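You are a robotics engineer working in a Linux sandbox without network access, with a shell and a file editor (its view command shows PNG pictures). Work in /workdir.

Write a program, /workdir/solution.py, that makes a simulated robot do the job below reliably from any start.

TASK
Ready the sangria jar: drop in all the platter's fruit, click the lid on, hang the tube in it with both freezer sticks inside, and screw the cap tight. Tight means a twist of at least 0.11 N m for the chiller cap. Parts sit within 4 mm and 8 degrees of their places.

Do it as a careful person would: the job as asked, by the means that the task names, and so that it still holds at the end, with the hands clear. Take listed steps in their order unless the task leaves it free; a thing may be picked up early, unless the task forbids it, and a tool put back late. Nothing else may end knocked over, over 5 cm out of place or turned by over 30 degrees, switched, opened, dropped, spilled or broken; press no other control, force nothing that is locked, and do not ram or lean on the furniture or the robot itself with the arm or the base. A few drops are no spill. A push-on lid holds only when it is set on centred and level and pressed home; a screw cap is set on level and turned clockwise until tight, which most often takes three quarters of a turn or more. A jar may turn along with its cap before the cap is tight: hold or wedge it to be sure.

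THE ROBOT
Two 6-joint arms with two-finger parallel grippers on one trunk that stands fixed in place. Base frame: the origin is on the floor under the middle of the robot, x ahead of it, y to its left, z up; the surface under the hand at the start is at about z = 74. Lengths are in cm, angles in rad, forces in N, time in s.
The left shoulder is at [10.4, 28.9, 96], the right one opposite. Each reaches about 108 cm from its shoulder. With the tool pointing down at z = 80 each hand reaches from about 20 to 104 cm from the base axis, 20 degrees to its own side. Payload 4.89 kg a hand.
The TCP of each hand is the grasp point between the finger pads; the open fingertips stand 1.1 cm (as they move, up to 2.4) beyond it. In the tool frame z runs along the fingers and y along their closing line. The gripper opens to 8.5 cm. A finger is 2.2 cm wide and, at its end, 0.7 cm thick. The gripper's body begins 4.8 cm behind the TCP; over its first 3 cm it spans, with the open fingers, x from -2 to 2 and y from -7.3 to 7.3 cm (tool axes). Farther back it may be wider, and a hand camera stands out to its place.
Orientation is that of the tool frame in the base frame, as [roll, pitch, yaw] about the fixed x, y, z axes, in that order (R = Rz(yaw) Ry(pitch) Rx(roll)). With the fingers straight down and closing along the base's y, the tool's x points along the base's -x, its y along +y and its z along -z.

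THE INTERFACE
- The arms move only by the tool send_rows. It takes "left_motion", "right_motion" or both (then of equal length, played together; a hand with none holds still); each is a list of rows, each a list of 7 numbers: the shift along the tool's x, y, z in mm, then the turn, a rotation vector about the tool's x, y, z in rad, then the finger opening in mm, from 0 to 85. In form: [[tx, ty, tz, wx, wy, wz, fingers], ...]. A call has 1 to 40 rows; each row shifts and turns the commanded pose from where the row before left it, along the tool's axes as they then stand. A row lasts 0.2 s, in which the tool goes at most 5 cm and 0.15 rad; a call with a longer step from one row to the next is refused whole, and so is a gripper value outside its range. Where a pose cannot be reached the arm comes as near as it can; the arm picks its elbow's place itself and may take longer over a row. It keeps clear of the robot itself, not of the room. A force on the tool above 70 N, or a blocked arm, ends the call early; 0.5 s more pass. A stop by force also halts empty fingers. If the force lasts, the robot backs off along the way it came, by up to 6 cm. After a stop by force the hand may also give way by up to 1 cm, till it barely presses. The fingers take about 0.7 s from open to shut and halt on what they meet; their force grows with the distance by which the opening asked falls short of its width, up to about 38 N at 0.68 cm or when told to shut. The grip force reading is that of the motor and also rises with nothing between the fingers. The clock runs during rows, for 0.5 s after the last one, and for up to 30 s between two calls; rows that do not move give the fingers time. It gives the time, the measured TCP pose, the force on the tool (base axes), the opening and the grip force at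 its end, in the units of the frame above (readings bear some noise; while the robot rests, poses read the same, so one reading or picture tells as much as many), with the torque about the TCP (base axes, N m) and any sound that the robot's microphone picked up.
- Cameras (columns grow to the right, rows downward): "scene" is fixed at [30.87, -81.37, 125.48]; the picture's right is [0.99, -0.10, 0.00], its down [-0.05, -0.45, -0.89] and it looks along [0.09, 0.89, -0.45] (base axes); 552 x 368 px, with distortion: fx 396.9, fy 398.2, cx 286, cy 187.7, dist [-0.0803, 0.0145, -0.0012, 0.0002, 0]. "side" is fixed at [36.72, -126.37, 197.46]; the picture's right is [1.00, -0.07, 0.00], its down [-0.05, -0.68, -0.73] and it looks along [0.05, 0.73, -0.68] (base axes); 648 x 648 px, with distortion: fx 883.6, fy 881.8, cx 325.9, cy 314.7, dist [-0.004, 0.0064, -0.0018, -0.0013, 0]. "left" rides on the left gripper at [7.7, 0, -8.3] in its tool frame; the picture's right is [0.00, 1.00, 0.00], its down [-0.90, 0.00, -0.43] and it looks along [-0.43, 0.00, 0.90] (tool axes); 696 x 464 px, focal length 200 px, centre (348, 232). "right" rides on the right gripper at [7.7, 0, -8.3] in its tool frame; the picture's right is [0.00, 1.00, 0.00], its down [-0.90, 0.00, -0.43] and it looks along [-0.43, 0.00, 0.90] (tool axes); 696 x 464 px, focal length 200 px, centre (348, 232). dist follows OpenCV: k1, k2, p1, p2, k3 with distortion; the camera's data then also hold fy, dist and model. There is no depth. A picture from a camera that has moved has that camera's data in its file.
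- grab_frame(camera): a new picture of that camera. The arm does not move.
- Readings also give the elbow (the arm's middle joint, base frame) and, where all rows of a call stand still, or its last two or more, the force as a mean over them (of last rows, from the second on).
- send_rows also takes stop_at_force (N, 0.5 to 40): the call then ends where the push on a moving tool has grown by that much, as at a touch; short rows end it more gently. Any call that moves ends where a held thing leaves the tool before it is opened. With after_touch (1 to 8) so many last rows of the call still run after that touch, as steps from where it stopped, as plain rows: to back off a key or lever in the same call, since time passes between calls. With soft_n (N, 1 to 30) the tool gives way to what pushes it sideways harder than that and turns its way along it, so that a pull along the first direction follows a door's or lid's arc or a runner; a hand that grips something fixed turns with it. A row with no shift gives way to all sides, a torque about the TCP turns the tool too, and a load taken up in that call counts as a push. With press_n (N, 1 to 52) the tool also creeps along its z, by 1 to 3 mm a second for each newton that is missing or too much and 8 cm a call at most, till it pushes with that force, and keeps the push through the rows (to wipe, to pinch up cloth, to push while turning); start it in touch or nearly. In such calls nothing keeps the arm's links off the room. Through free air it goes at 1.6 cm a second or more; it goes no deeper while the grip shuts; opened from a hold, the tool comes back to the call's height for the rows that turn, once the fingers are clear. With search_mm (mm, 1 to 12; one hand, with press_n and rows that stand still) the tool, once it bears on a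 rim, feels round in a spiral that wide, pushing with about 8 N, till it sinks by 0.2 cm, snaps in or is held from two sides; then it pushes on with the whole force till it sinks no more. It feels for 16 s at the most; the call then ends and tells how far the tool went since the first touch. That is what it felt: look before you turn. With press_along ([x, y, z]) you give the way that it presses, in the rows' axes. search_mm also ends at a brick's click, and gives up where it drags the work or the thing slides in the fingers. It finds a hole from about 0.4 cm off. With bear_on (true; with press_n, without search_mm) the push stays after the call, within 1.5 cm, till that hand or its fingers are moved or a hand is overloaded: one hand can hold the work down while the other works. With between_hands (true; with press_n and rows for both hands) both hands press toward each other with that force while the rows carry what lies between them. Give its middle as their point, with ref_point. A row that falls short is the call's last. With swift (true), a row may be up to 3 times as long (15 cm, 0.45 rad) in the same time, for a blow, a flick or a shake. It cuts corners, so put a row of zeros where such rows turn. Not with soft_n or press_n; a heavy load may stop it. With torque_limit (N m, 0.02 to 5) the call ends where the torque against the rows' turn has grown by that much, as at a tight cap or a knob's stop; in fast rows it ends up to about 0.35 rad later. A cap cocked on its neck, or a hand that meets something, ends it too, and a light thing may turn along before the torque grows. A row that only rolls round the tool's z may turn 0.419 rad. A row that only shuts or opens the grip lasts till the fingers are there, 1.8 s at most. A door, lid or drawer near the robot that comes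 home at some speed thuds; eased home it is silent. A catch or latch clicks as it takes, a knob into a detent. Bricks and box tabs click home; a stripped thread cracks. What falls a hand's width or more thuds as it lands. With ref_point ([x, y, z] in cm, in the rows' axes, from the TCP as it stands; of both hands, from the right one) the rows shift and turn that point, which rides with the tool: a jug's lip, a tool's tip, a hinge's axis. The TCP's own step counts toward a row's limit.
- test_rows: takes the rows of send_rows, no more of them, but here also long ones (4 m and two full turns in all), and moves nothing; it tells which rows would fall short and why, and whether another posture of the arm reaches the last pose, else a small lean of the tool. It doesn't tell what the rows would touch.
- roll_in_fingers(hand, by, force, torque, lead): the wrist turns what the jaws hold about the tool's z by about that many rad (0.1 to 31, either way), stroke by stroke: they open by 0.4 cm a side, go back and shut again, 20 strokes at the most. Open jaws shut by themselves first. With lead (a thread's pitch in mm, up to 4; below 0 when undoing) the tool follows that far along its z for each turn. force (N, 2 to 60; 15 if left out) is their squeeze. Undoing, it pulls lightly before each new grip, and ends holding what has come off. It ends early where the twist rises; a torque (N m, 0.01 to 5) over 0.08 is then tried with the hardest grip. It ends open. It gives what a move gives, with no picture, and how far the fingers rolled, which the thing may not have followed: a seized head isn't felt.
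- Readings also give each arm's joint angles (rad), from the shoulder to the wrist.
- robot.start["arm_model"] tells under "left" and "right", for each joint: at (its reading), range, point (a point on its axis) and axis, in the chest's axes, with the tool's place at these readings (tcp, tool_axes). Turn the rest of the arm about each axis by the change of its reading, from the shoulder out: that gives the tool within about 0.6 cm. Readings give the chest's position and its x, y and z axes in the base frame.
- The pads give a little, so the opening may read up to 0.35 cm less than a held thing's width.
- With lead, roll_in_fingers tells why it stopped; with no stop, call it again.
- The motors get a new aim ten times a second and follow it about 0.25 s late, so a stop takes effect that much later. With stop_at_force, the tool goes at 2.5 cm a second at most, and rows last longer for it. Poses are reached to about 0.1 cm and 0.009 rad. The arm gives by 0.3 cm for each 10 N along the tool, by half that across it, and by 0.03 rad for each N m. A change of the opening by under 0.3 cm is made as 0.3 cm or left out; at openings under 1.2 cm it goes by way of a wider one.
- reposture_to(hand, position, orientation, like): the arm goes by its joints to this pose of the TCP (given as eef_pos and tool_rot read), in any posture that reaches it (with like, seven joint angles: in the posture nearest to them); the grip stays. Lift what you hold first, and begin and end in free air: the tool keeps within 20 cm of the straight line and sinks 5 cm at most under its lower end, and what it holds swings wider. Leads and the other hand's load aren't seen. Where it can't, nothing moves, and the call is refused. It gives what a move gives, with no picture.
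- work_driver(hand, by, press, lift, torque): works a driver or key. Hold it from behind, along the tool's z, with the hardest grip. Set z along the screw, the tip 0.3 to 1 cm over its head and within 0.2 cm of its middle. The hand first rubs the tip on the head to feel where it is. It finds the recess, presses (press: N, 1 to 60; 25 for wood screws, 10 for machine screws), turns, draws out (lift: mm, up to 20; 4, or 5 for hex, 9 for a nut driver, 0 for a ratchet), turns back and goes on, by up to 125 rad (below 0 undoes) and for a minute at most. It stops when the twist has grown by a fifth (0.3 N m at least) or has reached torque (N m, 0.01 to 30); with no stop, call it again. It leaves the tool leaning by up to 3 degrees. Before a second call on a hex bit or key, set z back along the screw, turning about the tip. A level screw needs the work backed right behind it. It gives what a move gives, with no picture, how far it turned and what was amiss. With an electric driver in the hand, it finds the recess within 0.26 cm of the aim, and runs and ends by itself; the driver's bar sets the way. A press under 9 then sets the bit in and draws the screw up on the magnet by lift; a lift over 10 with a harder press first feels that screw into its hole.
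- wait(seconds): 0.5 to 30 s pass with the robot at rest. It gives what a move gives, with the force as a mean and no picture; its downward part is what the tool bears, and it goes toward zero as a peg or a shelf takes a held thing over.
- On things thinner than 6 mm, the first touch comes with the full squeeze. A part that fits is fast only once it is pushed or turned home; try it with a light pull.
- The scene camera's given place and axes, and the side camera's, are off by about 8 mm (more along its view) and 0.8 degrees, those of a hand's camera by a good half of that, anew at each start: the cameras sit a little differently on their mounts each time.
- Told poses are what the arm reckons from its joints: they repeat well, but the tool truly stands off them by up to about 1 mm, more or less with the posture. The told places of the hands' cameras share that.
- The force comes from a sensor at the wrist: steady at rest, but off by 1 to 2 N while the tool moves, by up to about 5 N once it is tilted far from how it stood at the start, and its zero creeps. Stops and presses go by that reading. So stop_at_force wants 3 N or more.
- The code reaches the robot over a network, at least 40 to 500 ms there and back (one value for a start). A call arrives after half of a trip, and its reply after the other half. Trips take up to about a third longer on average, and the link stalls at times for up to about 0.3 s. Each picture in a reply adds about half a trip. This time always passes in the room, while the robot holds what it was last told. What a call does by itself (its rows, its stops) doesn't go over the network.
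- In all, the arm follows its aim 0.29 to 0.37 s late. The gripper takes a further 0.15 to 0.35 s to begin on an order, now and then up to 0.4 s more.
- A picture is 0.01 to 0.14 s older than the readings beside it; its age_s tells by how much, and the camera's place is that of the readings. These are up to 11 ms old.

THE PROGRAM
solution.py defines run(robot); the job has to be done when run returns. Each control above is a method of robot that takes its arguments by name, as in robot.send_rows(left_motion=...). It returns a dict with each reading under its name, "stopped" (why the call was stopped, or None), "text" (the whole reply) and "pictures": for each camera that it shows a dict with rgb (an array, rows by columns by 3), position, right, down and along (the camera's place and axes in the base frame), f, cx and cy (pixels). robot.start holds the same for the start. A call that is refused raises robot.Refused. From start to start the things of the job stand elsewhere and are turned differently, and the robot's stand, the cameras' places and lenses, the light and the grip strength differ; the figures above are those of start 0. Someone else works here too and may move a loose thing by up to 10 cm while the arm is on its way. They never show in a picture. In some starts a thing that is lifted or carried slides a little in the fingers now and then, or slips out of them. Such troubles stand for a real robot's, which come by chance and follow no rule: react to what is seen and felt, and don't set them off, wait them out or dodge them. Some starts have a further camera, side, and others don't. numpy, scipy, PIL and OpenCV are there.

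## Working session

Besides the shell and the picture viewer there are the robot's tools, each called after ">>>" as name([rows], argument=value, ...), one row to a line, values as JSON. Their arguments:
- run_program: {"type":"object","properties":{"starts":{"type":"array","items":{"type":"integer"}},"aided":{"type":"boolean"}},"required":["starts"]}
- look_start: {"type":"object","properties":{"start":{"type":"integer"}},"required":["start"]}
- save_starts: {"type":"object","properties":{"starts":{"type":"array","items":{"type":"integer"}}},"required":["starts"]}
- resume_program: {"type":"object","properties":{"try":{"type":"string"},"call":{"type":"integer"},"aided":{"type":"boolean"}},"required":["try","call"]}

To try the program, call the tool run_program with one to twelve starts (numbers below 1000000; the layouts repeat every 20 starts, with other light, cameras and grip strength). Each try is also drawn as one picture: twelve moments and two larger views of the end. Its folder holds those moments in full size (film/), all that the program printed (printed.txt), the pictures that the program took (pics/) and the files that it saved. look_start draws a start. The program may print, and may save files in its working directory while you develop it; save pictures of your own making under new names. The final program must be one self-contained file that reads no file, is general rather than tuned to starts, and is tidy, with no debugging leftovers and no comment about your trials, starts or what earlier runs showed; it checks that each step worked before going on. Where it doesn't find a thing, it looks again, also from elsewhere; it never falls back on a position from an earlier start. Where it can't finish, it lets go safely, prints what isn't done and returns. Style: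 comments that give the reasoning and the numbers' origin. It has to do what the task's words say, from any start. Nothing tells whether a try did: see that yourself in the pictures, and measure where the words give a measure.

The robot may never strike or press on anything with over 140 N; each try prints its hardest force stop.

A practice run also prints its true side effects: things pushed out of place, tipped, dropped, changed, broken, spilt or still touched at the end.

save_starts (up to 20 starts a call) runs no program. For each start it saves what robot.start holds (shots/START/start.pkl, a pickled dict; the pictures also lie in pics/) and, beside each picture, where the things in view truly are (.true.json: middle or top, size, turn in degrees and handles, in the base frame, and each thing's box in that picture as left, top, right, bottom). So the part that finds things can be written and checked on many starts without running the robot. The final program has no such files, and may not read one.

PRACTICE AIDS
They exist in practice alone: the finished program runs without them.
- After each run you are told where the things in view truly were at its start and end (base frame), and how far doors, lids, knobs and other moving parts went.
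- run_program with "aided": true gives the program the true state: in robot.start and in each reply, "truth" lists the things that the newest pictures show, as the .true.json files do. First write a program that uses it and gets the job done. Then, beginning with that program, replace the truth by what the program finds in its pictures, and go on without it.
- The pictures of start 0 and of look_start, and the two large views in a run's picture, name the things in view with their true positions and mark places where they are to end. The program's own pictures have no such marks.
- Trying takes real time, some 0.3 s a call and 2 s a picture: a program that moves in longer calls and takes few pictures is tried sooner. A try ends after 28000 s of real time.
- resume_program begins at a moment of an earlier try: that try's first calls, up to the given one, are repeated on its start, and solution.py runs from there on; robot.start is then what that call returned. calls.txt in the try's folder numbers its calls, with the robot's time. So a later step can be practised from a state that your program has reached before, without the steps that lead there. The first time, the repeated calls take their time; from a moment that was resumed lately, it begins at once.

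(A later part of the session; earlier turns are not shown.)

```bash
cd /workdir/dev; ls; ls src runs ../runs 2>/dev/null; wc -l src/*; cat build.py ed.py data.py truth.py x_drop.py
```

```text
a.png
aided1.py
b.png
build.py
cal0.py
data.py
ed.py
geo.py
lib0.py
m0.npy
m_left.png
m_right.png
m_scene.png
m_side.png
mont.py
mounts.pkl
sn.py
sol.py
src
t1.py
t2.py
t3.py
t4.py
t5.py
t6.py
t7.py
truth.py
v0.py
v1.py
x_drop.py
../runs:
002_start11
003_start0
004_start0
005_start0
006_start0
006_start1
006_start2
007_start0
008_start0
009_start0
010_start0
011_start0
012_start1
012_start2
012_start3
012_start4
012_start5
012_start6
013_start10
013_start11
013_start12
013_start13
013_start7
013_start8
013_start9
014_start14
015_start14
016_start15
016_start16
016_start17
016_start18

src:
a_head.py
b_vision.py
c_arm.py
d_job.py
z_shim.py
  113 src/a_head.py
  310 src/b_vision.py
  151 src/c_arm.py
  377 src/d_job.py
   35 src/z_shim.py
  986 total
import sys,glob,re
mode=sys.argv[1] if len(sys.argv)>1 else 'dev'
s=''.join(open(f).read() for f in sorted(glob.glob('/workdir/dev/src/[a-y]_*.py')))
if mode=='final': s=''.join(l for l in s.splitlines(True) if not l.rstrip().endswith('#dev'))
else: s+=open('/workdir/dev/src/z_shim.py').read()
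for extra in sys.argv[2:]: s+='\n'+open(extra).read()
open('/workdir/solution.py','w').write(s); compile(s,'s','exec')
open('/workdir/dev/sol.py','w').write(''.join(open(f).read() for f in sorted(glob.glob('/workdir/dev/src/[a-y]_*.py')))+'\ndef note(*a): pass\n')
print(mode,len(s.splitlines()),'lines')
def sub(f,a,b,n=1):
    f='/workdir/dev/src/'+f; s=open(f).read(); assert s.count(a)>=1,(f,a); assert n is None or s.count(a)==n,(s.count(a),a); open(f,'w').write(s.replace(a,b))
def cut(f,a,b,new):
    f='/workdir/dev/src/'+f; s=open(f).read(); i=s.index(a); j=s.index(b,i) if b else len(s); open(f,'w').write(s[:i]+new+s[j:])
import pickle,glob,numpy as np
from scipy.spatial.transform import Rotation
from sol import *
from mont import montage
np.set_printoptions(precision=2,suppress=True,linewidth=170)
def cams(): return {h:(np.zeros(6),np.ones(3,'f4')) for h in('left','right')}
def views(d,pat,C,sl=slice(None)):
    out=[]
    for f in sorted(glob.glob(f'/workdir/runs/{d}/snap_{pat}.pkl'))[sl]:
        r=pickle.load(open(f,'rb')); h=list(r['pictures'])[0]; st=r['state']
        v=View(r['pictures'][h],np.array(st[h+'_eef_pos']),Rotation.from_euler('xyz',st[h+'_tool_rot']).as_matrix(),*C[h]); v.hand=h; v.truth=r.get('truth'); v.raw=r['pictures'][h]['rgb']; v.tag=f.split('snap_')[1][:-4]; v.state=st; out.append(v)
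    return out
def show(v,g=110): return np.clip(v.rgb*g,0,255).astype('u1')[...,::-1].copy()
import json,glob,pickle
def truth(s):
    out={}
    for f in glob.glob(f'/workdir/shots/{s}/pics/000_*.true.json'):
        for t in json.load(open(f))['things']:
            out[(t['name'],tuple(t['centre']))]=t
    return sorted(out.values(),key=lambda t:t['name'])
def start(s): return pickle.load(open(f'/workdir/shots/{s}/start.pkl','rb'))
def _run(robot):
    job = Job(robot); job.survey()
    rng = np.random.default_rng(int(job.jar.foot[0]*10))
    todo = [t for t in job.loose if t.kind is not FRUIT] + job.of_kind(FRUIT)[:3]
    for n, t in enumerate(todo):
        try:
            p0 = t.foot.copy(); job.carry_height = lambda: 90.
            job.pick(t); arm = job.arm; z = max(TRAVEL, TABLE + 23.5 + t.kind.grip)
            if rng.random() < .5:
                tgt = at_height(arm.position, max(arm.position[2] + 2, z - rng.uniform(0, 8)))
            else:
                arm.rise(z); d = unit((job.jar.foot - p0) * [1, 1, 0]); tgt = arm.position + d * min(8, apart(p0, job.jar.foot) - 9)
            rows = arm.rows(tgt, arm.yaw, 0.0); arm.held = None
            rows = [[*map(float, r), float(arm.opening)] for r in rows]; rows[-1][6] = 80.; rows += [[0, 0, 0, 0, 0, 0, 80.]] * 3
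            if len(rows) > 5: rows[-5][6] = 80.
            arm.opening = 80; arm.read(robot.send_rows(**{arm.side + '_motion': rows})); robot.wait(seconds=3)
            arm.rise(SURVEY); arm.travel(at_height(p0 + [6, 0, 0], SURVEY)); arm.settle(); tr = robot.grab_frame(camera=arm.side)['truth']
            c = [u for u in tr if t.kind.name.split()[-1] in u['name'] or t.kind is FRUIT and ('chunk' in u['name'] or 'straw' in u['name'])]
            u = min(c, key=lambda u: apart(u['centre'], tgt)) if c else None
            note('DROP', t.kind.name, 'from', tgt, u and (u['name'], u['centre'], 'moved', apart(u['centre'], tgt), 'tilt', u['tilt'], 'yaw', u['yaw'], u['foot_top_z']))
            if u:
                def above(): arm.travel(at_height(np.add(u['centre'], [4, 0, 0]), TRAVEL)); arm.look()
                above()
        except Trouble as e: note('DROP fail', t.kind.name, e); job.arm.held = None; job.arm.grip(80); job.arm.rise()
    def after(): job.sweep(job.left); job.sweep(job.right)
    after()
```

```bash
cd /workdir/dev; cat src/a_head.py src/b_vision.py
```

```text
"""Ready the sangria jar: fruit in, lid clicked on, tube hung, sticks in, cap screwed tight.

Everything is found with the two hand cameras. Apart from the fruit, all things are round and of
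known size, so each is found by matching its outline. The cameras' mounts are off by more than the
fits allow (cap 1.5 mm, tube 2 mm), so each is first calibrated on the things themselves.
Every step is checked by touch and by sight, and is done again if the check fails.

Lengths are in cm and angles in rad, in the base frame; only finger openings and rows are in mm.
"""
from dataclasses import dataclass, field

import cv2
import numpy as np
from scipy.optimize import least_squares
from scipy.spatial.transform import Rotation

UP = np.array([0.0, 0.0, 1.0])
TABLE = 74.0
WORK_AREA = (20.0, 92.0, -52.0, 56.0)  # x and y limits of what the hands reach on the table


class Trouble(Exception):
    """A step did not go as planned; looking again and repeating it may help."""


def turn(vector):
    return Rotation.from_rotvec(vector).as_matrix()


def unit(vector):
    return vector / np.linalg.norm(vector, axis=-1, keepdims=True)


def heading(angle):
    """Level unit vector(s) at the given angle(s) from the base's x."""
    return np.stack([np.cos(angle), np.sin(angle), 0 * angle], axis=-1)


def around(count):
    return heading(np.arange(count) * 2 * np.pi / count)


def at_height(point, z):
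    return np.array([point[0], point[1], z])


def apart(a, b):
    """Distance as seen from above."""
    return np.linalg.norm(np.subtract(a, b)[..., :2], axis=-1)


def square(centre, half):
    return centre[0] - half, centre[0] + half, centre[1] - half, centre[1] + half


# ---------------------------------------------------------------------------------- the things

@dataclass(frozen=True)
class Kind:
    """A kind of thing. Sizes are those of the set's parts; heights count from its foot."""
    name: str
    rings: tuple     # (radius, height) of the circles whose common outline a camera matches
    channel: str     # the picture channel in which that outline stands out
    contrast: float  # the step in that channel that counts as a clear edge
    radius: float    # radius and height of the whole thing
    height: float
    width: float = 0.0  # width where it is gripped
    grip: float = 0.0   # height of the TCP for that grip; the tips reach 2.1 to 2.4 below it
    seat: float = 0.0   # height of its foot over the table once it is in place


# Of the clear jar only the rim shows, and of the steel tube only the dark bore.
JAR = Kind("jar", ((4.54, 18.0),), "line", 0.10, 6.55, 18.0)
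LID = Kind("lid", ((4.9, 0.8), (4.9, 1.2)), "green", 0.12, 4.9, 3.2, 4.3, 3.8, 17.2)
TUBE = Kind("tube", ((1.34, 10.5),), "dark", 0.45, 2.1, 10.6, 4.1, 11.3, 11.2)
STICK = Kind("freezer stick", ((1.0, 0.0), (1.18, 0.2), (1.18, 4.6), (1.0, 4.8)), "blue", 0.35,
             1.2, 4.8, 2.4, 5.6, 11.6)
CAP = Kind("cap", ((2.6, 0.0), (2.6, 2.9)), "white", 0.30, 2.65, 2.9, 5.15, 3.4, 19.25)
# Fruit lies on the platter's floor, 0.5 over the table; its grip height clears that floor.
FRUIT = Kind("fruit", (), "", 0.0, 1.7, 3.3, 2.6, 3.35)
PARTS = {LID: 1, TUBE: 1, STICK: 2, CAP: 1}


@dataclass(eq=False)
class Thing:
    kind: Kind
    foot: np.ndarray  # middle of the end that it normally stands on
    axis: np.ndarray = field(default_factory=UP.copy)  # from its foot to its head
    outline: np.ndarray = None  # of fruit: its edge as seen from above


@dataclass(eq=False)
class Leaflet:
    """The instructions that stand behind the things: in the way, and full of their likenesses."""
    middle: np.ndarray  # of its front edge on the table
    angle: float        # of the way it leans
    HALF_WIDTH = 21.0
    LEAN = 0.55         # backward, for each cm up

    def depth_and_side(self, points):
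        offset = points[..., :2] - self.middle
        return (offset @ heading(self.angle)[:2],
                np.abs(offset @ heading(self.angle + np.pi / 2)[:2]) - self.HALF_WIDTH)

    def covers(self, points):
        depth, side = self.depth_and_side(points)
        return (depth > 0) & (side < 1 + depth / 2)  # its upper part hides more than its foot

    def clearance(self, points):
        depth, side = self.depth_and_side(points)
        return np.maximum(0.88 * (self.LEAN * (points[:, 2] - TABLE) - depth), side).min()


# --------------------------------------------------------------------------------------- sight

# The hand camera's place and its right, down and viewing axes in the tool frame, as specified.
CAMERA_AT = np.array([7.7, 0.0, -8.3])
CAMERA_AXES = turn([0, -np.arctan2(0.43, 0.903), 0]) @ turn([0, 0, np.pi / 2])
CLEAR_ROWS = 265  # the fingers never show above this row of the picture
CLOSE_ROWS = 345  # a thing between the fingers shows above this one
CELL = 0.15       # cell size of the plan views, about a pixel at 30 cm


class View:
    """A hand camera's picture, with the tool's pose and the camera's corrected mount."""

    def __init__(self, picture, position, rotation, mount, tint):
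        self.position, self.rotation, self.mount, self.tint = position, rotation, mount, tint
        self.focal = picture["f"]
        self.centre = np.array([picture["cx"], picture["cy"]]) - 0.5
        rgb = cv2.GaussianBlur(picture["rgb"].astype(np.float32), (0, 0), 0.7)
        self.rgb = rgb = rgb / np.median(rgb[:CLEAR_ROWS])  # the table's brightness becomes 1
        red, green, blue = cv2.split(rgb)
        grey = rgb.mean(axis=2)
        level = cv2.medianBlur(np.clip(grey * 64, 1, 255).astype(np.uint8), 11) / np.float32(64)
        self.channels = {
            "green": green - (red + blue) / 2 - np.maximum(rgb.max(axis=2) - green, 0),
            "blue": blue - red,
            "white": rgb.min(axis=2),
            "dark": 2 * rgb.min(axis=2) - 3 * rgb.max(axis=2),  # dark and colourless
            "line": np.abs(np.minimum(grey / level, 1.3) - 1),  # thin lines, dark or glinting
        }

    def camera(self, mount=None):
        """Place and axes of the camera; a mount is a shift and a turn from the specified ones."""
        mount = self.mount if mount is None else mount
        return (self.position + self.rotation @ (CAMERA_AT + mount[:3]),
                self.rotation @ CAMERA_AXES @ turn(mount[3:]))

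    def project(self, points, mount=None):
        place, axes = self.camera(mount)
        local = (points - place) @ axes
        return local[..., :2] / np.maximum(local[..., 2:], 0.1) * self.focal + self.centre

    def shows(self, points, margin=0):
        pixel = self.project(points)
        limit = np.array([self.rgb.shape[1] - 1, CLEAR_ROWS])
        return ((pixel > margin) & (pixel < limit - margin)).all(axis=-1)

    def sample(self, image, points):
        pixel = self.project(points).astype(np.float32)[None]
        return cv2.remap(image, pixel[..., 0], pixel[..., 1], cv2.INTER_LINEAR)[0]

    def plan(self, image, z, window, rows, pad):
        """The level plane at z seen from above, with pad cells round it; NaN where not seen."""
        place, axes = self.camera()
        x0, x1, y0, y1 = window
        lens = np.array([[self.focal, 0, self.centre[0]], [0, self.focal, self.centre[1]],
                         [0, 0, 1]])
        cells = np.array([[0, CELL, x0 - pad * CELL - place[0]],
                          [CELL, 0, y0 - pad * CELL - place[1]], [0, 0, z - place[2]]])
        size = (round((y1 - y0) / CELL) + 2 * pad, round((x1 - x0) / CELL) + 2 * pad)
        return cv2.warpPerspective(image[:rows], lens @ axes.T @ cells, size,
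                                   flags=cv2.INTER_LINEAR | cv2.WARP_INVERSE_MAP,
                                   borderValue=(np.nan,) * 3)

    def offsets(self, window):
        """x and y of a plan's cells, counted from the camera."""
        place = self.camera()[0]
        x = window[0] + np.arange(round((window[1] - window[0]) / CELL)) * CELL - place[0]
        y = window[2] + np.arange(round((window[3] - window[2]) / CELL)) * CELL - place[1]
        return x.astype(np.float32)[:, None], y.astype(np.float32)[None, :]


def disc(radius):
    return cv2.getStructuringElement(cv2.MORPH_ELLIPSE, (2 * round(radius / CELL) + 1,) * 2)


def match_round(view, kind, z, window, rows):
    """For each cell: which share of the outline of an upright thing there shows, and is in view."""
    radius = max(r for r, _ in kind.rings)
    heights = [h for r, h in kind.rings if r == radius]
    gap = 0.35  # an edge is sampled this far to either side
    pad = int((radius + gap) / CELL) + 2
    low, high = (view.plan(view.channels[kind.channel], z + h, window, rows, pad)
                 for h in (heights[0], heights[-1]))
    x, y = view.offsets(window)

    def shifted(plan, direction, distance):
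        i, j = np.rint(direction[:2] * distance / CELL).astype(int) + pad
        return plan[i:i + x.size, j:j + y.size]

    def edge(plan, direction):
        inner, outer = (shifted(plan, direction, radius + side * gap) for side in (-1, 1))
        if kind.channel == "line":
            return shifted(plan, direction, radius) - np.minimum(inner, outer)
        if kind is not LID:  # the others are plain discs
            inner = np.minimum(inner, shifted(high, direction, 0.6 * radius))
        return inner - outer

    directions = around(32).astype(np.float32)
    score = seen = 0
    for n in directions:
        # The upper circle bounds the side away from the camera, the lower one the near side.
        step = np.where(x * n[0] + y * n[1] > 0, edge(high, n), edge(low, n))
        seen = seen + np.isfinite(step).astype(np.float32)
        score = score + np.nan_to_num(np.clip(step / kind.contrast, -1, 1))
    enough = seen > 0.6 * len(directions)
    return score / np.maximum(seen, 1) * enough, enough


def fruit_mask(view, z, window, rows):
    """Cells that show fruit (small, warm patches, redder or brighter than what is round them)."""
    pad = 20
    plan = view.plan(view.rgb / view.tint, z + 2.3, window, rows, pad)
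    seen = np.isfinite(plan).all(axis=2)
    red, _, blue = cv2.split(np.log(np.clip(cv2.blur(np.nan_to_num(plan), (3, 3)), 0.1, 9)))

    def rise(channel):
        # The opening discounts the platter's corners, the median the gaps between shadows.
        level = np.clip(channel * 60 + 100, 0, 255).astype(np.uint8)
        level[~seen] = 255
        ground = np.maximum(cv2.morphologyEx(level, cv2.MORPH_OPEN, disc(2.3)),
                            cv2.medianBlur(level, 51))
        return (level.astype(np.float32) - ground) / 60

    # Apple, the palest fruit, is 0.25 warmer than the table and 0.6 brighter than the platter.
    # Where the window's glare turns the platter white, little but its warmth is left.
    warmer = rise(red - blue) > np.where(red > 0.55, 0.12, 0.22)
    mask = (red - blue > 0.1) & (warmer | (rise(red) > 0.25)) & seen
    mask = cv2.morphologyEx(mask.astype(np.uint8), cv2.MORPH_CLOSE, disc(0.3))
    mask = cv2.morphologyEx(mask, cv2.MORPH_OPEN, disc(0.6))
    # Patches that are long, or run out of sight, are strips of something else.
    _, labels, boxes, _ = cv2.connectedComponentsWithStats(mask)
    inside = cv2.erode(seen.astype(np.uint8), disc(0.6), borderValue=0) > 0
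    strips = np.r_[np.flatnonzero(boxes[:, 2:4].max(axis=1) > 9 / CELL), labels[~inside]]
    mask[np.isin(labels, strips)] = 0
    seen = cv2.erode(seen.astype(np.uint8), disc(2.0))
    return mask[pad:-pad, pad:-pad], seen[pad:-pad, pad:-pad] > 0


def match_fruit(view, _, z, window, rows):
    mask, seen = fruit_mask(view, z, window, rows)
    return cv2.filter2D(mask.astype(np.float32), -1, disc(1.2) / disc(1.2).sum()), seen


def search(views, kind, z, window, count=1, slack=0.6, rows=CLEAR_ROWS, leaflet=None):
    """The best places for a thing's foot at height z, as (score, foot), by all views together.

    Only a thing of the right height is at the same place in all views, give or take slack.
    """
    total = weight = 0
    for view in views:
        score, seen = (match_fruit if kind is FRUIT else match_round)(view, kind, z, window, rows)
        # Beyond about 50 degrees from the vertical, outlines get too flat to match.
        seen = seen & (np.hypot(*view.offsets(window)) < 1.3 * (view.camera()[0][2] - z - kind.height))
        total = total + cv2.dilate(score.astype(np.float32), disc(slack)) * seen
        weight = weight + seen
    score = (total / np.maximum(weight, min(2, len(views)))).astype(np.float32)
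    if slack:
        score = cv2.GaussianBlur(score, (0, 0), slack / CELL / 2)
    if leaflet:
        cells = np.stack(np.indices(score.shape), axis=-1) * CELL + window[::2]
        score[leaflet.covers(cells)] = 0
    found = []
    for _ in range(count):
        i, j = np.unravel_index(score.argmax(), score.shape)
        found.append((score[i, j], np.array([window[0] + i * CELL, window[2] + j * CELL, z])))
        cv2.circle(score, (int(j), int(i)), int(2.3 / CELL), -1, -1)  # no two are nearer
    return found


def find_leaflet(views, beyond):
    """The leaflet, by its foot: a long, light edge across the table, farther off than beyond."""
    window = (beyond, beyond + 45, -52, 52)
    total = weight = 0
    for view in views:
        plan = view.plan(view.channels["white"], TABLE, window, CLEAR_ROWS, 3)[:, 3:-3]
        step = np.clip((plan[6:] / (plan[:-6] + 1e-3) - 1) / 0.2, 0, 1)
        total = total + cv2.dilate(np.nan_to_num(step), np.ones((5, 1))) * np.isfinite(step)
        weight = weight + np.isfinite(step)
    edge = (total / np.maximum(weight, 1)).astype(np.float32)
    half, best = round(Leaflet.HALF_WIDTH / CELL), (0.5, None)
    for angle in np.arange(-0.24, 0.25, 0.02):
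        rise = round(half * np.sin(angle))
        line = cv2.line(np.zeros((2 * abs(rise) + 1, 2 * half + 1), np.float32),
                        (0, abs(rise) + rise), (2 * half, abs(rise) - rise), 1)
        score = cv2.filter2D(edge, -1, line / line.sum(), borderType=cv2.BORDER_CONSTANT)
        if score.max() > best[0]:
            cell = np.unravel_index(score.argmax(), score.shape)
            best = score.max(), Leaflet(np.multiply(cell, CELL) + window[::2], angle)
    note('leaflet', *best) #dev
    return best[1]


def outline(view, points, count=80):
    """Evenly spaced points on the outline of a convex body, and its outward normals there."""
    pixels = view.project(points)
    first = cv2.convexHull(pixels.astype(np.float32), returnPoints=False)[:, 0]
    second = np.roll(first, -1)
    sides = pixels[second] - pixels[first]
    run = np.r_[0, np.cumsum(np.linalg.norm(sides, axis=1))]
    k, part = np.divmod(np.interp((np.arange(count) + 0.5) / count * run[-1], run,
                                  np.arange(len(run))), 1)
    k, part = k.astype(int), part[:, None]
    return (points[first[k]] * (1 - part) + points[second[k]] * part,
            unit(sides[k, ::-1] * [1, -1]))


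def edges(view, channel, pixels, normals, reach):
    """How far along each normal the strongest edge lies (px), and how strong it is."""
    steps = np.arange(-reach - 1.5, reach + 1.51, 0.25)
    grid = (pixels[:, None] + steps[None, :, None] * normals[:, None]).astype(np.float32)
    values = cv2.remap(view.channels[channel], grid[..., 0], grid[..., 1], cv2.INTER_CUBIC,
                       borderValue=np.nan)
    response = np.nan_to_num(values[:, 6:-6] if channel == "line"
                             else values[:, :-12] - values[:, 12:])
    best = response.argmax(axis=1)
    k = np.clip(best, 1, response.shape[1] - 2)
    before, peak, after = (response[np.arange(len(k)), k + d] for d in (-1, 0, 1))
    vertex = 0.125 * (before - after) / np.minimum(before - 2 * peak + after, -1e-9)
    return steps[6:-6][k] + np.clip(vertex, -0.25, 0.25), peak * (best == k)


def fit(view, thing, freedoms, reaches=(4, 3, 2, 2)):
    """Fit a thing's outline to a picture; gives the moved thing and the share of edge that fits.

    Each row of freedoms is a likely shift and turn (about the head). The outline may also grow
    evenly, which takes up what blur does to an edge.
    """
    kind, freedoms = thing.kind, np.asarray(freedoms, float)
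    length = kind.rings[-1][1]
    across = np.linalg.svd(thing.axis[None])[2][1:]
    body = np.concatenate([around(60)[:, :2] @ across * r + thing.axis * (h - length)
                           for r, h in kind.rings])
    head = thing.foot + thing.axis * length
    amounts = np.zeros(len(freedoms) + 1)
    prior = np.diag([1.0] * len(freedoms) + [4.0])
    for reach in reaches:
        motion = amounts[:-1] @ freedoms
        pivot = head + motion[:3]
        points, normals = outline(view, body @ turn(motion[3:]).T + pivot)
        pixels = view.project(points)
        off, strength = edges(view, kind.channel, pixels + amounts[-1] * normals, normals, reach)
        trust = np.clip(strength / kind.contrast, 0, 1) ** 2 * (strength > 0.4 * kind.contrast)
        moved = [view.project(points + 1e-3 * (f[:3] + np.cross(f[3:], points - pivot)))
                 for f in freedoms]
        slopes = np.stack([((m - pixels) * normals).sum(axis=1) / 1e-3 for m in moved]
                          + [np.ones(len(points))], axis=1)
        change = np.zeros_like(amounts)
        for n in range(1, 7):  # reweighted least squares, ever less tolerant of stray edges
            weight = trust / (1 + ((off - slopes @ change) / max(0.4, reach / n)) ** 2)
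            change = np.linalg.solve(slopes.T @ (slopes * weight[:, None]) + prior,
                                     slopes.T @ (weight * off) - prior @ amounts)
        amounts += change
    motion = amounts[:-1] @ freedoms
    axis = turn(motion[3:]) @ thing.axis
    share = np.mean((trust > 0.25) & (np.abs(off - slopes @ change) < 1))
    return Thing(kind, head + motion[:3] - axis * length, axis), share


SLIDING = 5 * np.eye(6)[:2]  # freedoms of a thing that stands on something level


def locate(view, thing, span=1.5, rows=CLEAR_ROWS, least=0.5):
    """The thing as this picture shows it within span of where it was, or None."""
    score, foot = search([view], thing.kind, thing.foot[2], square(thing.foot, span),
                         slack=0, rows=rows)[0]
    if score < least:
        return None
    if thing.kind is not FRUIT:
        found, share = fit(view, Thing(thing.kind, foot), SLIDING)
        note('   locate', thing.kind.name, score, share, found.foot) #dev
        return found if share >= least else None
    window = square(foot, 3.0)
    mask = fruit_mask(view, foot[2], window, rows)[0]
    middle = len(mask) // 2
    near = cv2.circle(np.zeros_like(mask), (middle, middle), round(2.3 / CELL), 1, -1)
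    edge = max(cv2.findContours(mask & near, cv2.RETR_EXTERNAL, cv2.CHAIN_APPROX_NONE)[0],
               key=cv2.contourArea)
    edge = edge[:, 0, ::-1] * CELL + [window[0], window[2]]
    return Thing(FRUIT, at_height(edge.mean(axis=0), foot[2]), outline=edge)


def calibrate(views, things, mount):
    """Correct a camera's mount, in place, until its views agree on where the things are."""
    heads = np.array([UP * thing.kind.rings[-1][1] for thing in things])
    feet = np.array([thing.foot for thing in things])
    for span in (2.0, 0.8):
        sightings = []
        for view in views:
            for i, thing in enumerate(things):
                if view.shows(feet[i] + heads[i], margin=15):
                    found = locate(view, Thing(thing.kind, feet[i]), span)
                    if found:
                        sightings.append((view, i, view.project(found.foot + heads[i])))

        def misfit(x):
            points = np.c_[x[6:].reshape(-1, 2), feet[:, 2]] + heads
            # Against 0.3 px of noise, a mount is off by about 0.5 cm and 0.01 rad.
            return np.concatenate([view.project(points[i], x[:6]) - pixel
                                   for view, i, pixel in sightings]
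                                  + [0.3 * x[:3] / 0.5, 0.3 * x[3:6] / 0.01,
                                     0.01 * (x[6:] - feet[:, :2].ravel())])

        result = least_squares(misfit, np.r_[mount, feet[:, :2].ravel()], loss="cauchy",
                               f_scale=span / 2, x_scale="jac")
        mount[:], feet[:, :2] = result.x[:6], result.x[6:].reshape(-1, 2)
    errors = np.linalg.norm(result.fun[:2 * len(sightings)].reshape(-1, 2), axis=1)
    note('calibrated', mount[:3], np.degrees(mount[3:]), np.bincount([i for _, i, _ in sightings]), np.percentile(errors, [50, 90]), np.sum(errors < 0.8)) #dev
    return np.sum(errors < 0.8)
```

```bash
cd /workdir/dev; cat src/c_arm.py src/z_shim.py
```

```text
# -------------------------------------------------------------------------------------- motion

TRAVEL = 102.0   # TCP height at which the fingers and short parts pass over the finished jar
SURVEY = 111.0   # TCP height for looking over the table; a held tube passes the jar, too
TOUCH = 5.0      # N; well over the wrist sensor's noise in motion
WRIST = 2.9      # the wrist rolls 3.05 to either side of the arm's plane
REACH = 85.0     # from an arm's first axis, with the tool down at travel height


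def attitude(yaw, pitch=0.0):
    """Tool axes: at 0, 0 the fingers point down and the camera is on the robot's side.

    Pitch lifts the fingers toward the heading, away from the camera; they always close level.
    """
    return turn(UP * yaw) @ turn([0, -pitch, 0]) @ np.diag([-1.0, 1.0, -1.0])


class Arm:
    def __init__(self, robot, side):
        self.robot, self.side = robot, side
        self.sign = 1 if side == "left" else -1
        joints = np.array(robot.start["arm_model"][side]["point"])
        self.base = joints[0] + robot.start["chest position"]
        self.offset = apart(joints[0], joints[1])  # of the arm's plane from its first axis
        self.mount, self.tint = np.zeros(6), np.ones(3, np.float32)
        self.opening, self.yaw = 85.0, 0.0
        self.held = None  # the thing in the fingers, in tool axes
        self.read(robot.start)

    def read(self, reply):
        self.reply = reply
        self.position = np.array(reply[self.side + "_eef_pos"], float)
        self.rotation = Rotation.from_euler("xyz", reply[self.side + "_tool_rot"]).as_matrix()
        self.width = reply[self.side + "_width"]
        self.squeeze = reply[self.side + "_finger_force"]
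        yaw = np.arctan2(-self.rotation[0, 1], self.rotation[1, 1])
        plane = self.plane(self.position)
        self.yaw = plane + (yaw - plane + np.pi) % (2 * np.pi) - np.pi
        self.pitch = np.arctan2(self.rotation[:, 2] @ heading(self.yaw), -self.rotation[2, 2])

    def plane(self, point):
        """Heading of the arm's plane with the TCP over this point: the wrist's middle yaw."""
        x, y = point[:2] - self.base[:2]
        return np.arctan2(y, x) + self.sign * np.arcsin(self.offset / max(np.hypot(x, y), 20))

    def rows(self, target, yaw, pitch, step=4.0):
        count = int(np.ceil(max(np.linalg.norm(target - self.position) / step, 1,
                                (np.hypot(yaw - self.yaw, pitch - self.pitch)) / 0.13)))
        shift = (target - self.position) / count * 10
        rows, before = [], self.rotation
        for done in np.arange(1, count + 1) / count:
            after = attitude(self.yaw + done * (yaw - self.yaw),
                             self.pitch + done * (pitch - self.pitch))
            rows.append([*(before.T @ shift), *Rotation.from_matrix(before.T @ after).as_rotvec()])
            before = after
        return rows

    def send(self, rows, **options):
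        """Play rows (without the opening); gives why they were stopped, or None."""
        rows = [[*map(float, row), float(self.opening)] for row in rows]
        for i in range(0, len(rows), 40):
            self.read(self.robot.send_rows(**{self.side + "_motion": rows[i:i + 40]}, **options))
            if self.reply["stopped"]:
                break
        if self.held and self.width < 1.0:
            self.held = None
            raise Trouble("it slipped out of the fingers")
        return self.reply["stopped"]

    def move(self, target, yaw=None, pitch=None, within=0.5):
        """Go straight to a pose through free air, correcting until it is reached."""
        yaw = self.yaw if yaw is None else yaw
        pitch = self.pitch if pitch is None else pitch
        for _ in range(3):
            stopped = self.send(self.rows(target, yaw, pitch))
            if stopped:
                raise Trouble(stopped)
            error = np.linalg.norm(target - self.position)
            if error < within:
                break
        if error > 0.5 or abs(yaw - self.yaw) + abs(pitch - self.pitch) > 0.05:
            raise Trouble(f"the {self.side} hand does not reach {target.round(1)}")

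    def rise(self, z=TRAVEL):
        if self.position[2] < z - 0.5:
            self.move(at_height(self.position, z))

    def travel(self, target, yaw=0.0, pitch=0.0):
        """Go up, then across."""
        self.rise(min(target[2], SURVEY))
        self.move(target, yaw, pitch)

    def lower(self, target, step=1.0):
        """Go slowly toward a point and stop at a touch; tells whether something was touched."""
        return bool(self.send(self.rows(target, self.yaw, self.pitch, step), stop_at_force=TOUCH))

    def grip(self, opening):
        self.opening = min(opening, 85.0)
        self.send([np.zeros(6)])

    def release(self, margin=15.0):
        self.held = None
        self.grip(self.width * 10 + margin)

    def settle(self):
        self.read(self.robot.wait(seconds=0.5))

    def look(self):
        self.settle()  # or the picture would not match the readings
        picture = self.robot.grab_frame(camera=self.side)["pictures"][self.side]
        return View(picture, self.position, self.rotation, self.mount, self.tint)

    def hold(self, thing):
        self.held = Thing(thing.kind, self.rotation.T @ (thing.foot - self.position),
                          self.rotation.T @ thing.axis)

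    def load(self):
        """The held thing in the base frame."""
        return Thing(self.held.kind, self.position + self.rotation @ self.held.foot,
                     self.rotation @ self.held.axis)


def hand_points(opening):
    """Points on the hand in the tool frame, about 1 cm apart, for a finger opening in cm."""
    half = opening / 2
    # The fingers ride on 5.7 cm links, so their tips advance as they close.
    tip = np.sqrt(5.71 ** 2 - (half - 0.49) ** 2) - 3.25
    # Cross-sections (z, x from, x to, y to either side): tips, fingers, links and body.
    sections = [(tip, -1.1, 1.1, half + 0.8), (tip - 1.0, -1.1, 1.1, half + 1.3),
                (tip - 3.6, -1.1, 1.1, half + 1.4), (tip - 4.5, -1.9, 1.9, half + 3.2),
                (-5.2, -1.9, 1.9, max(half + 3.2, 6.2)), (-7.3, -1.9, 1.9, max(half + 3.2, 6.9)),
                (-8.5, -5.5, 9.9, 2.2), (-12.0, -5.5, 9.9, 2.2), (-10.5, -3.5, 3.5, 3.5),
                (-15.0, -3.8, 3.8, 3.8), (-20.0, -7.0, 7.0, 7.0), (-28.0, -8.0, 8.0, 8.0)]
    return np.array([(x, y, z) for z, x0, x1, side in sections
                     for x in np.linspace(x0, x1, int(x1 - x0) + 1)
                     for y in np.linspace(-side, side, int(2 * side) + 1)])


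def clearance(points, thing):
    """The least gap between a thing and points that come straight down to where they are."""
    kind = thing.kind
    if kind is JAR:
        # Belly, shoulder and neck with the lid's flange; then the lid's neck with tube and cap.
        radius = np.interp(points[:, 2] - TABLE, [10.5, 15.0, 18.5, 18.6], [6.55, 4.9, 4.9, 2.7])
        return np.maximum(apart(points, thing.foot) - radius, points[:, 2] - TABLE - 23).min()
    spine = thing.foot + np.linspace(0, kind.height, 5)[:, None] * thing.axis
    top = spine[:, 2].max() + kind.radius * np.hypot(*thing.axis[:2])
    return np.maximum(apart(points[:, None], spine).min(axis=1) - kind.radius,
                      points[:, 2] - top).min()




import pickle, traceback, sys
np.set_printoptions(precision=2, suppress=True, linewidth=200)
_log = open('log.txt', 'w'); _t = [0]
def _f(x):
    if isinstance(x, (float, np.floating)): return '%.2f' % x
    if isinstance(x, tuple): return '(' + ' '.join(map(_f, x)) + ')'
    return str(x)
def note(*a): print('%.0f' % _t[0], *map(_f, a), file=_log, flush=True)
class Spy:
    def __init__(s, r): s.r = r; s.start = r.start; s.Refused = r.Refused; s.last = r.start; s.n = 0; s.calls = 0
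    def __getattr__(s, name):
        def call(**k):
            r = getattr(s.r, name)(**k); s.calls += 1
            who = [f.name for f in traceback.extract_stack()[-6:-1] if f.name not in ('send', 'call', '<genexpr>')]
            if name == 'grab_frame':
                r2 = dict(r); r2['state'] = {a: b for a, b in s.last.items() if a.startswith(('left', 'right'))}
                pickle.dump(r2, open(f'snap_{s.n:03d}_{who[-2]}.pkl', 'wb')); note('  > pic', s.n, who[-2]); s.n += 1
            elif name == 'test_rows': note('  > test', r)
            else:
                s.last = r; _t[0] = r['time']
                if name != 'wait':
                    h = 'left' if 'left_motion' in k or k.get('hand') == 'left' else 'right'
                    note('  > #%d' % s.calls, '.'.join(who[-3:]), h[0], r[h + '_eef_pos'], np.round(r[h + '_tool_rot'], 3).tolist(), 'w', r[h + '_width'], r[h + '_finger_force'], 'F', r[h + '_wrist_force'], 'M', r[h + '_moment'][2], r.get('heard') or '', ('STOP ' + r['stopped']) if r['stopped'] else '')
            return r
        return call
_run = run
_print = print
def print(*a, **k):
    if 'file' not in k: note('PRINT', *a)
    _print(*a, **k)
def run(robot):
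    try: _run(Spy(robot))
    except Exception: note('EXC', traceback.format_exc()); _print(traceback.format_exc()[-700:])
```

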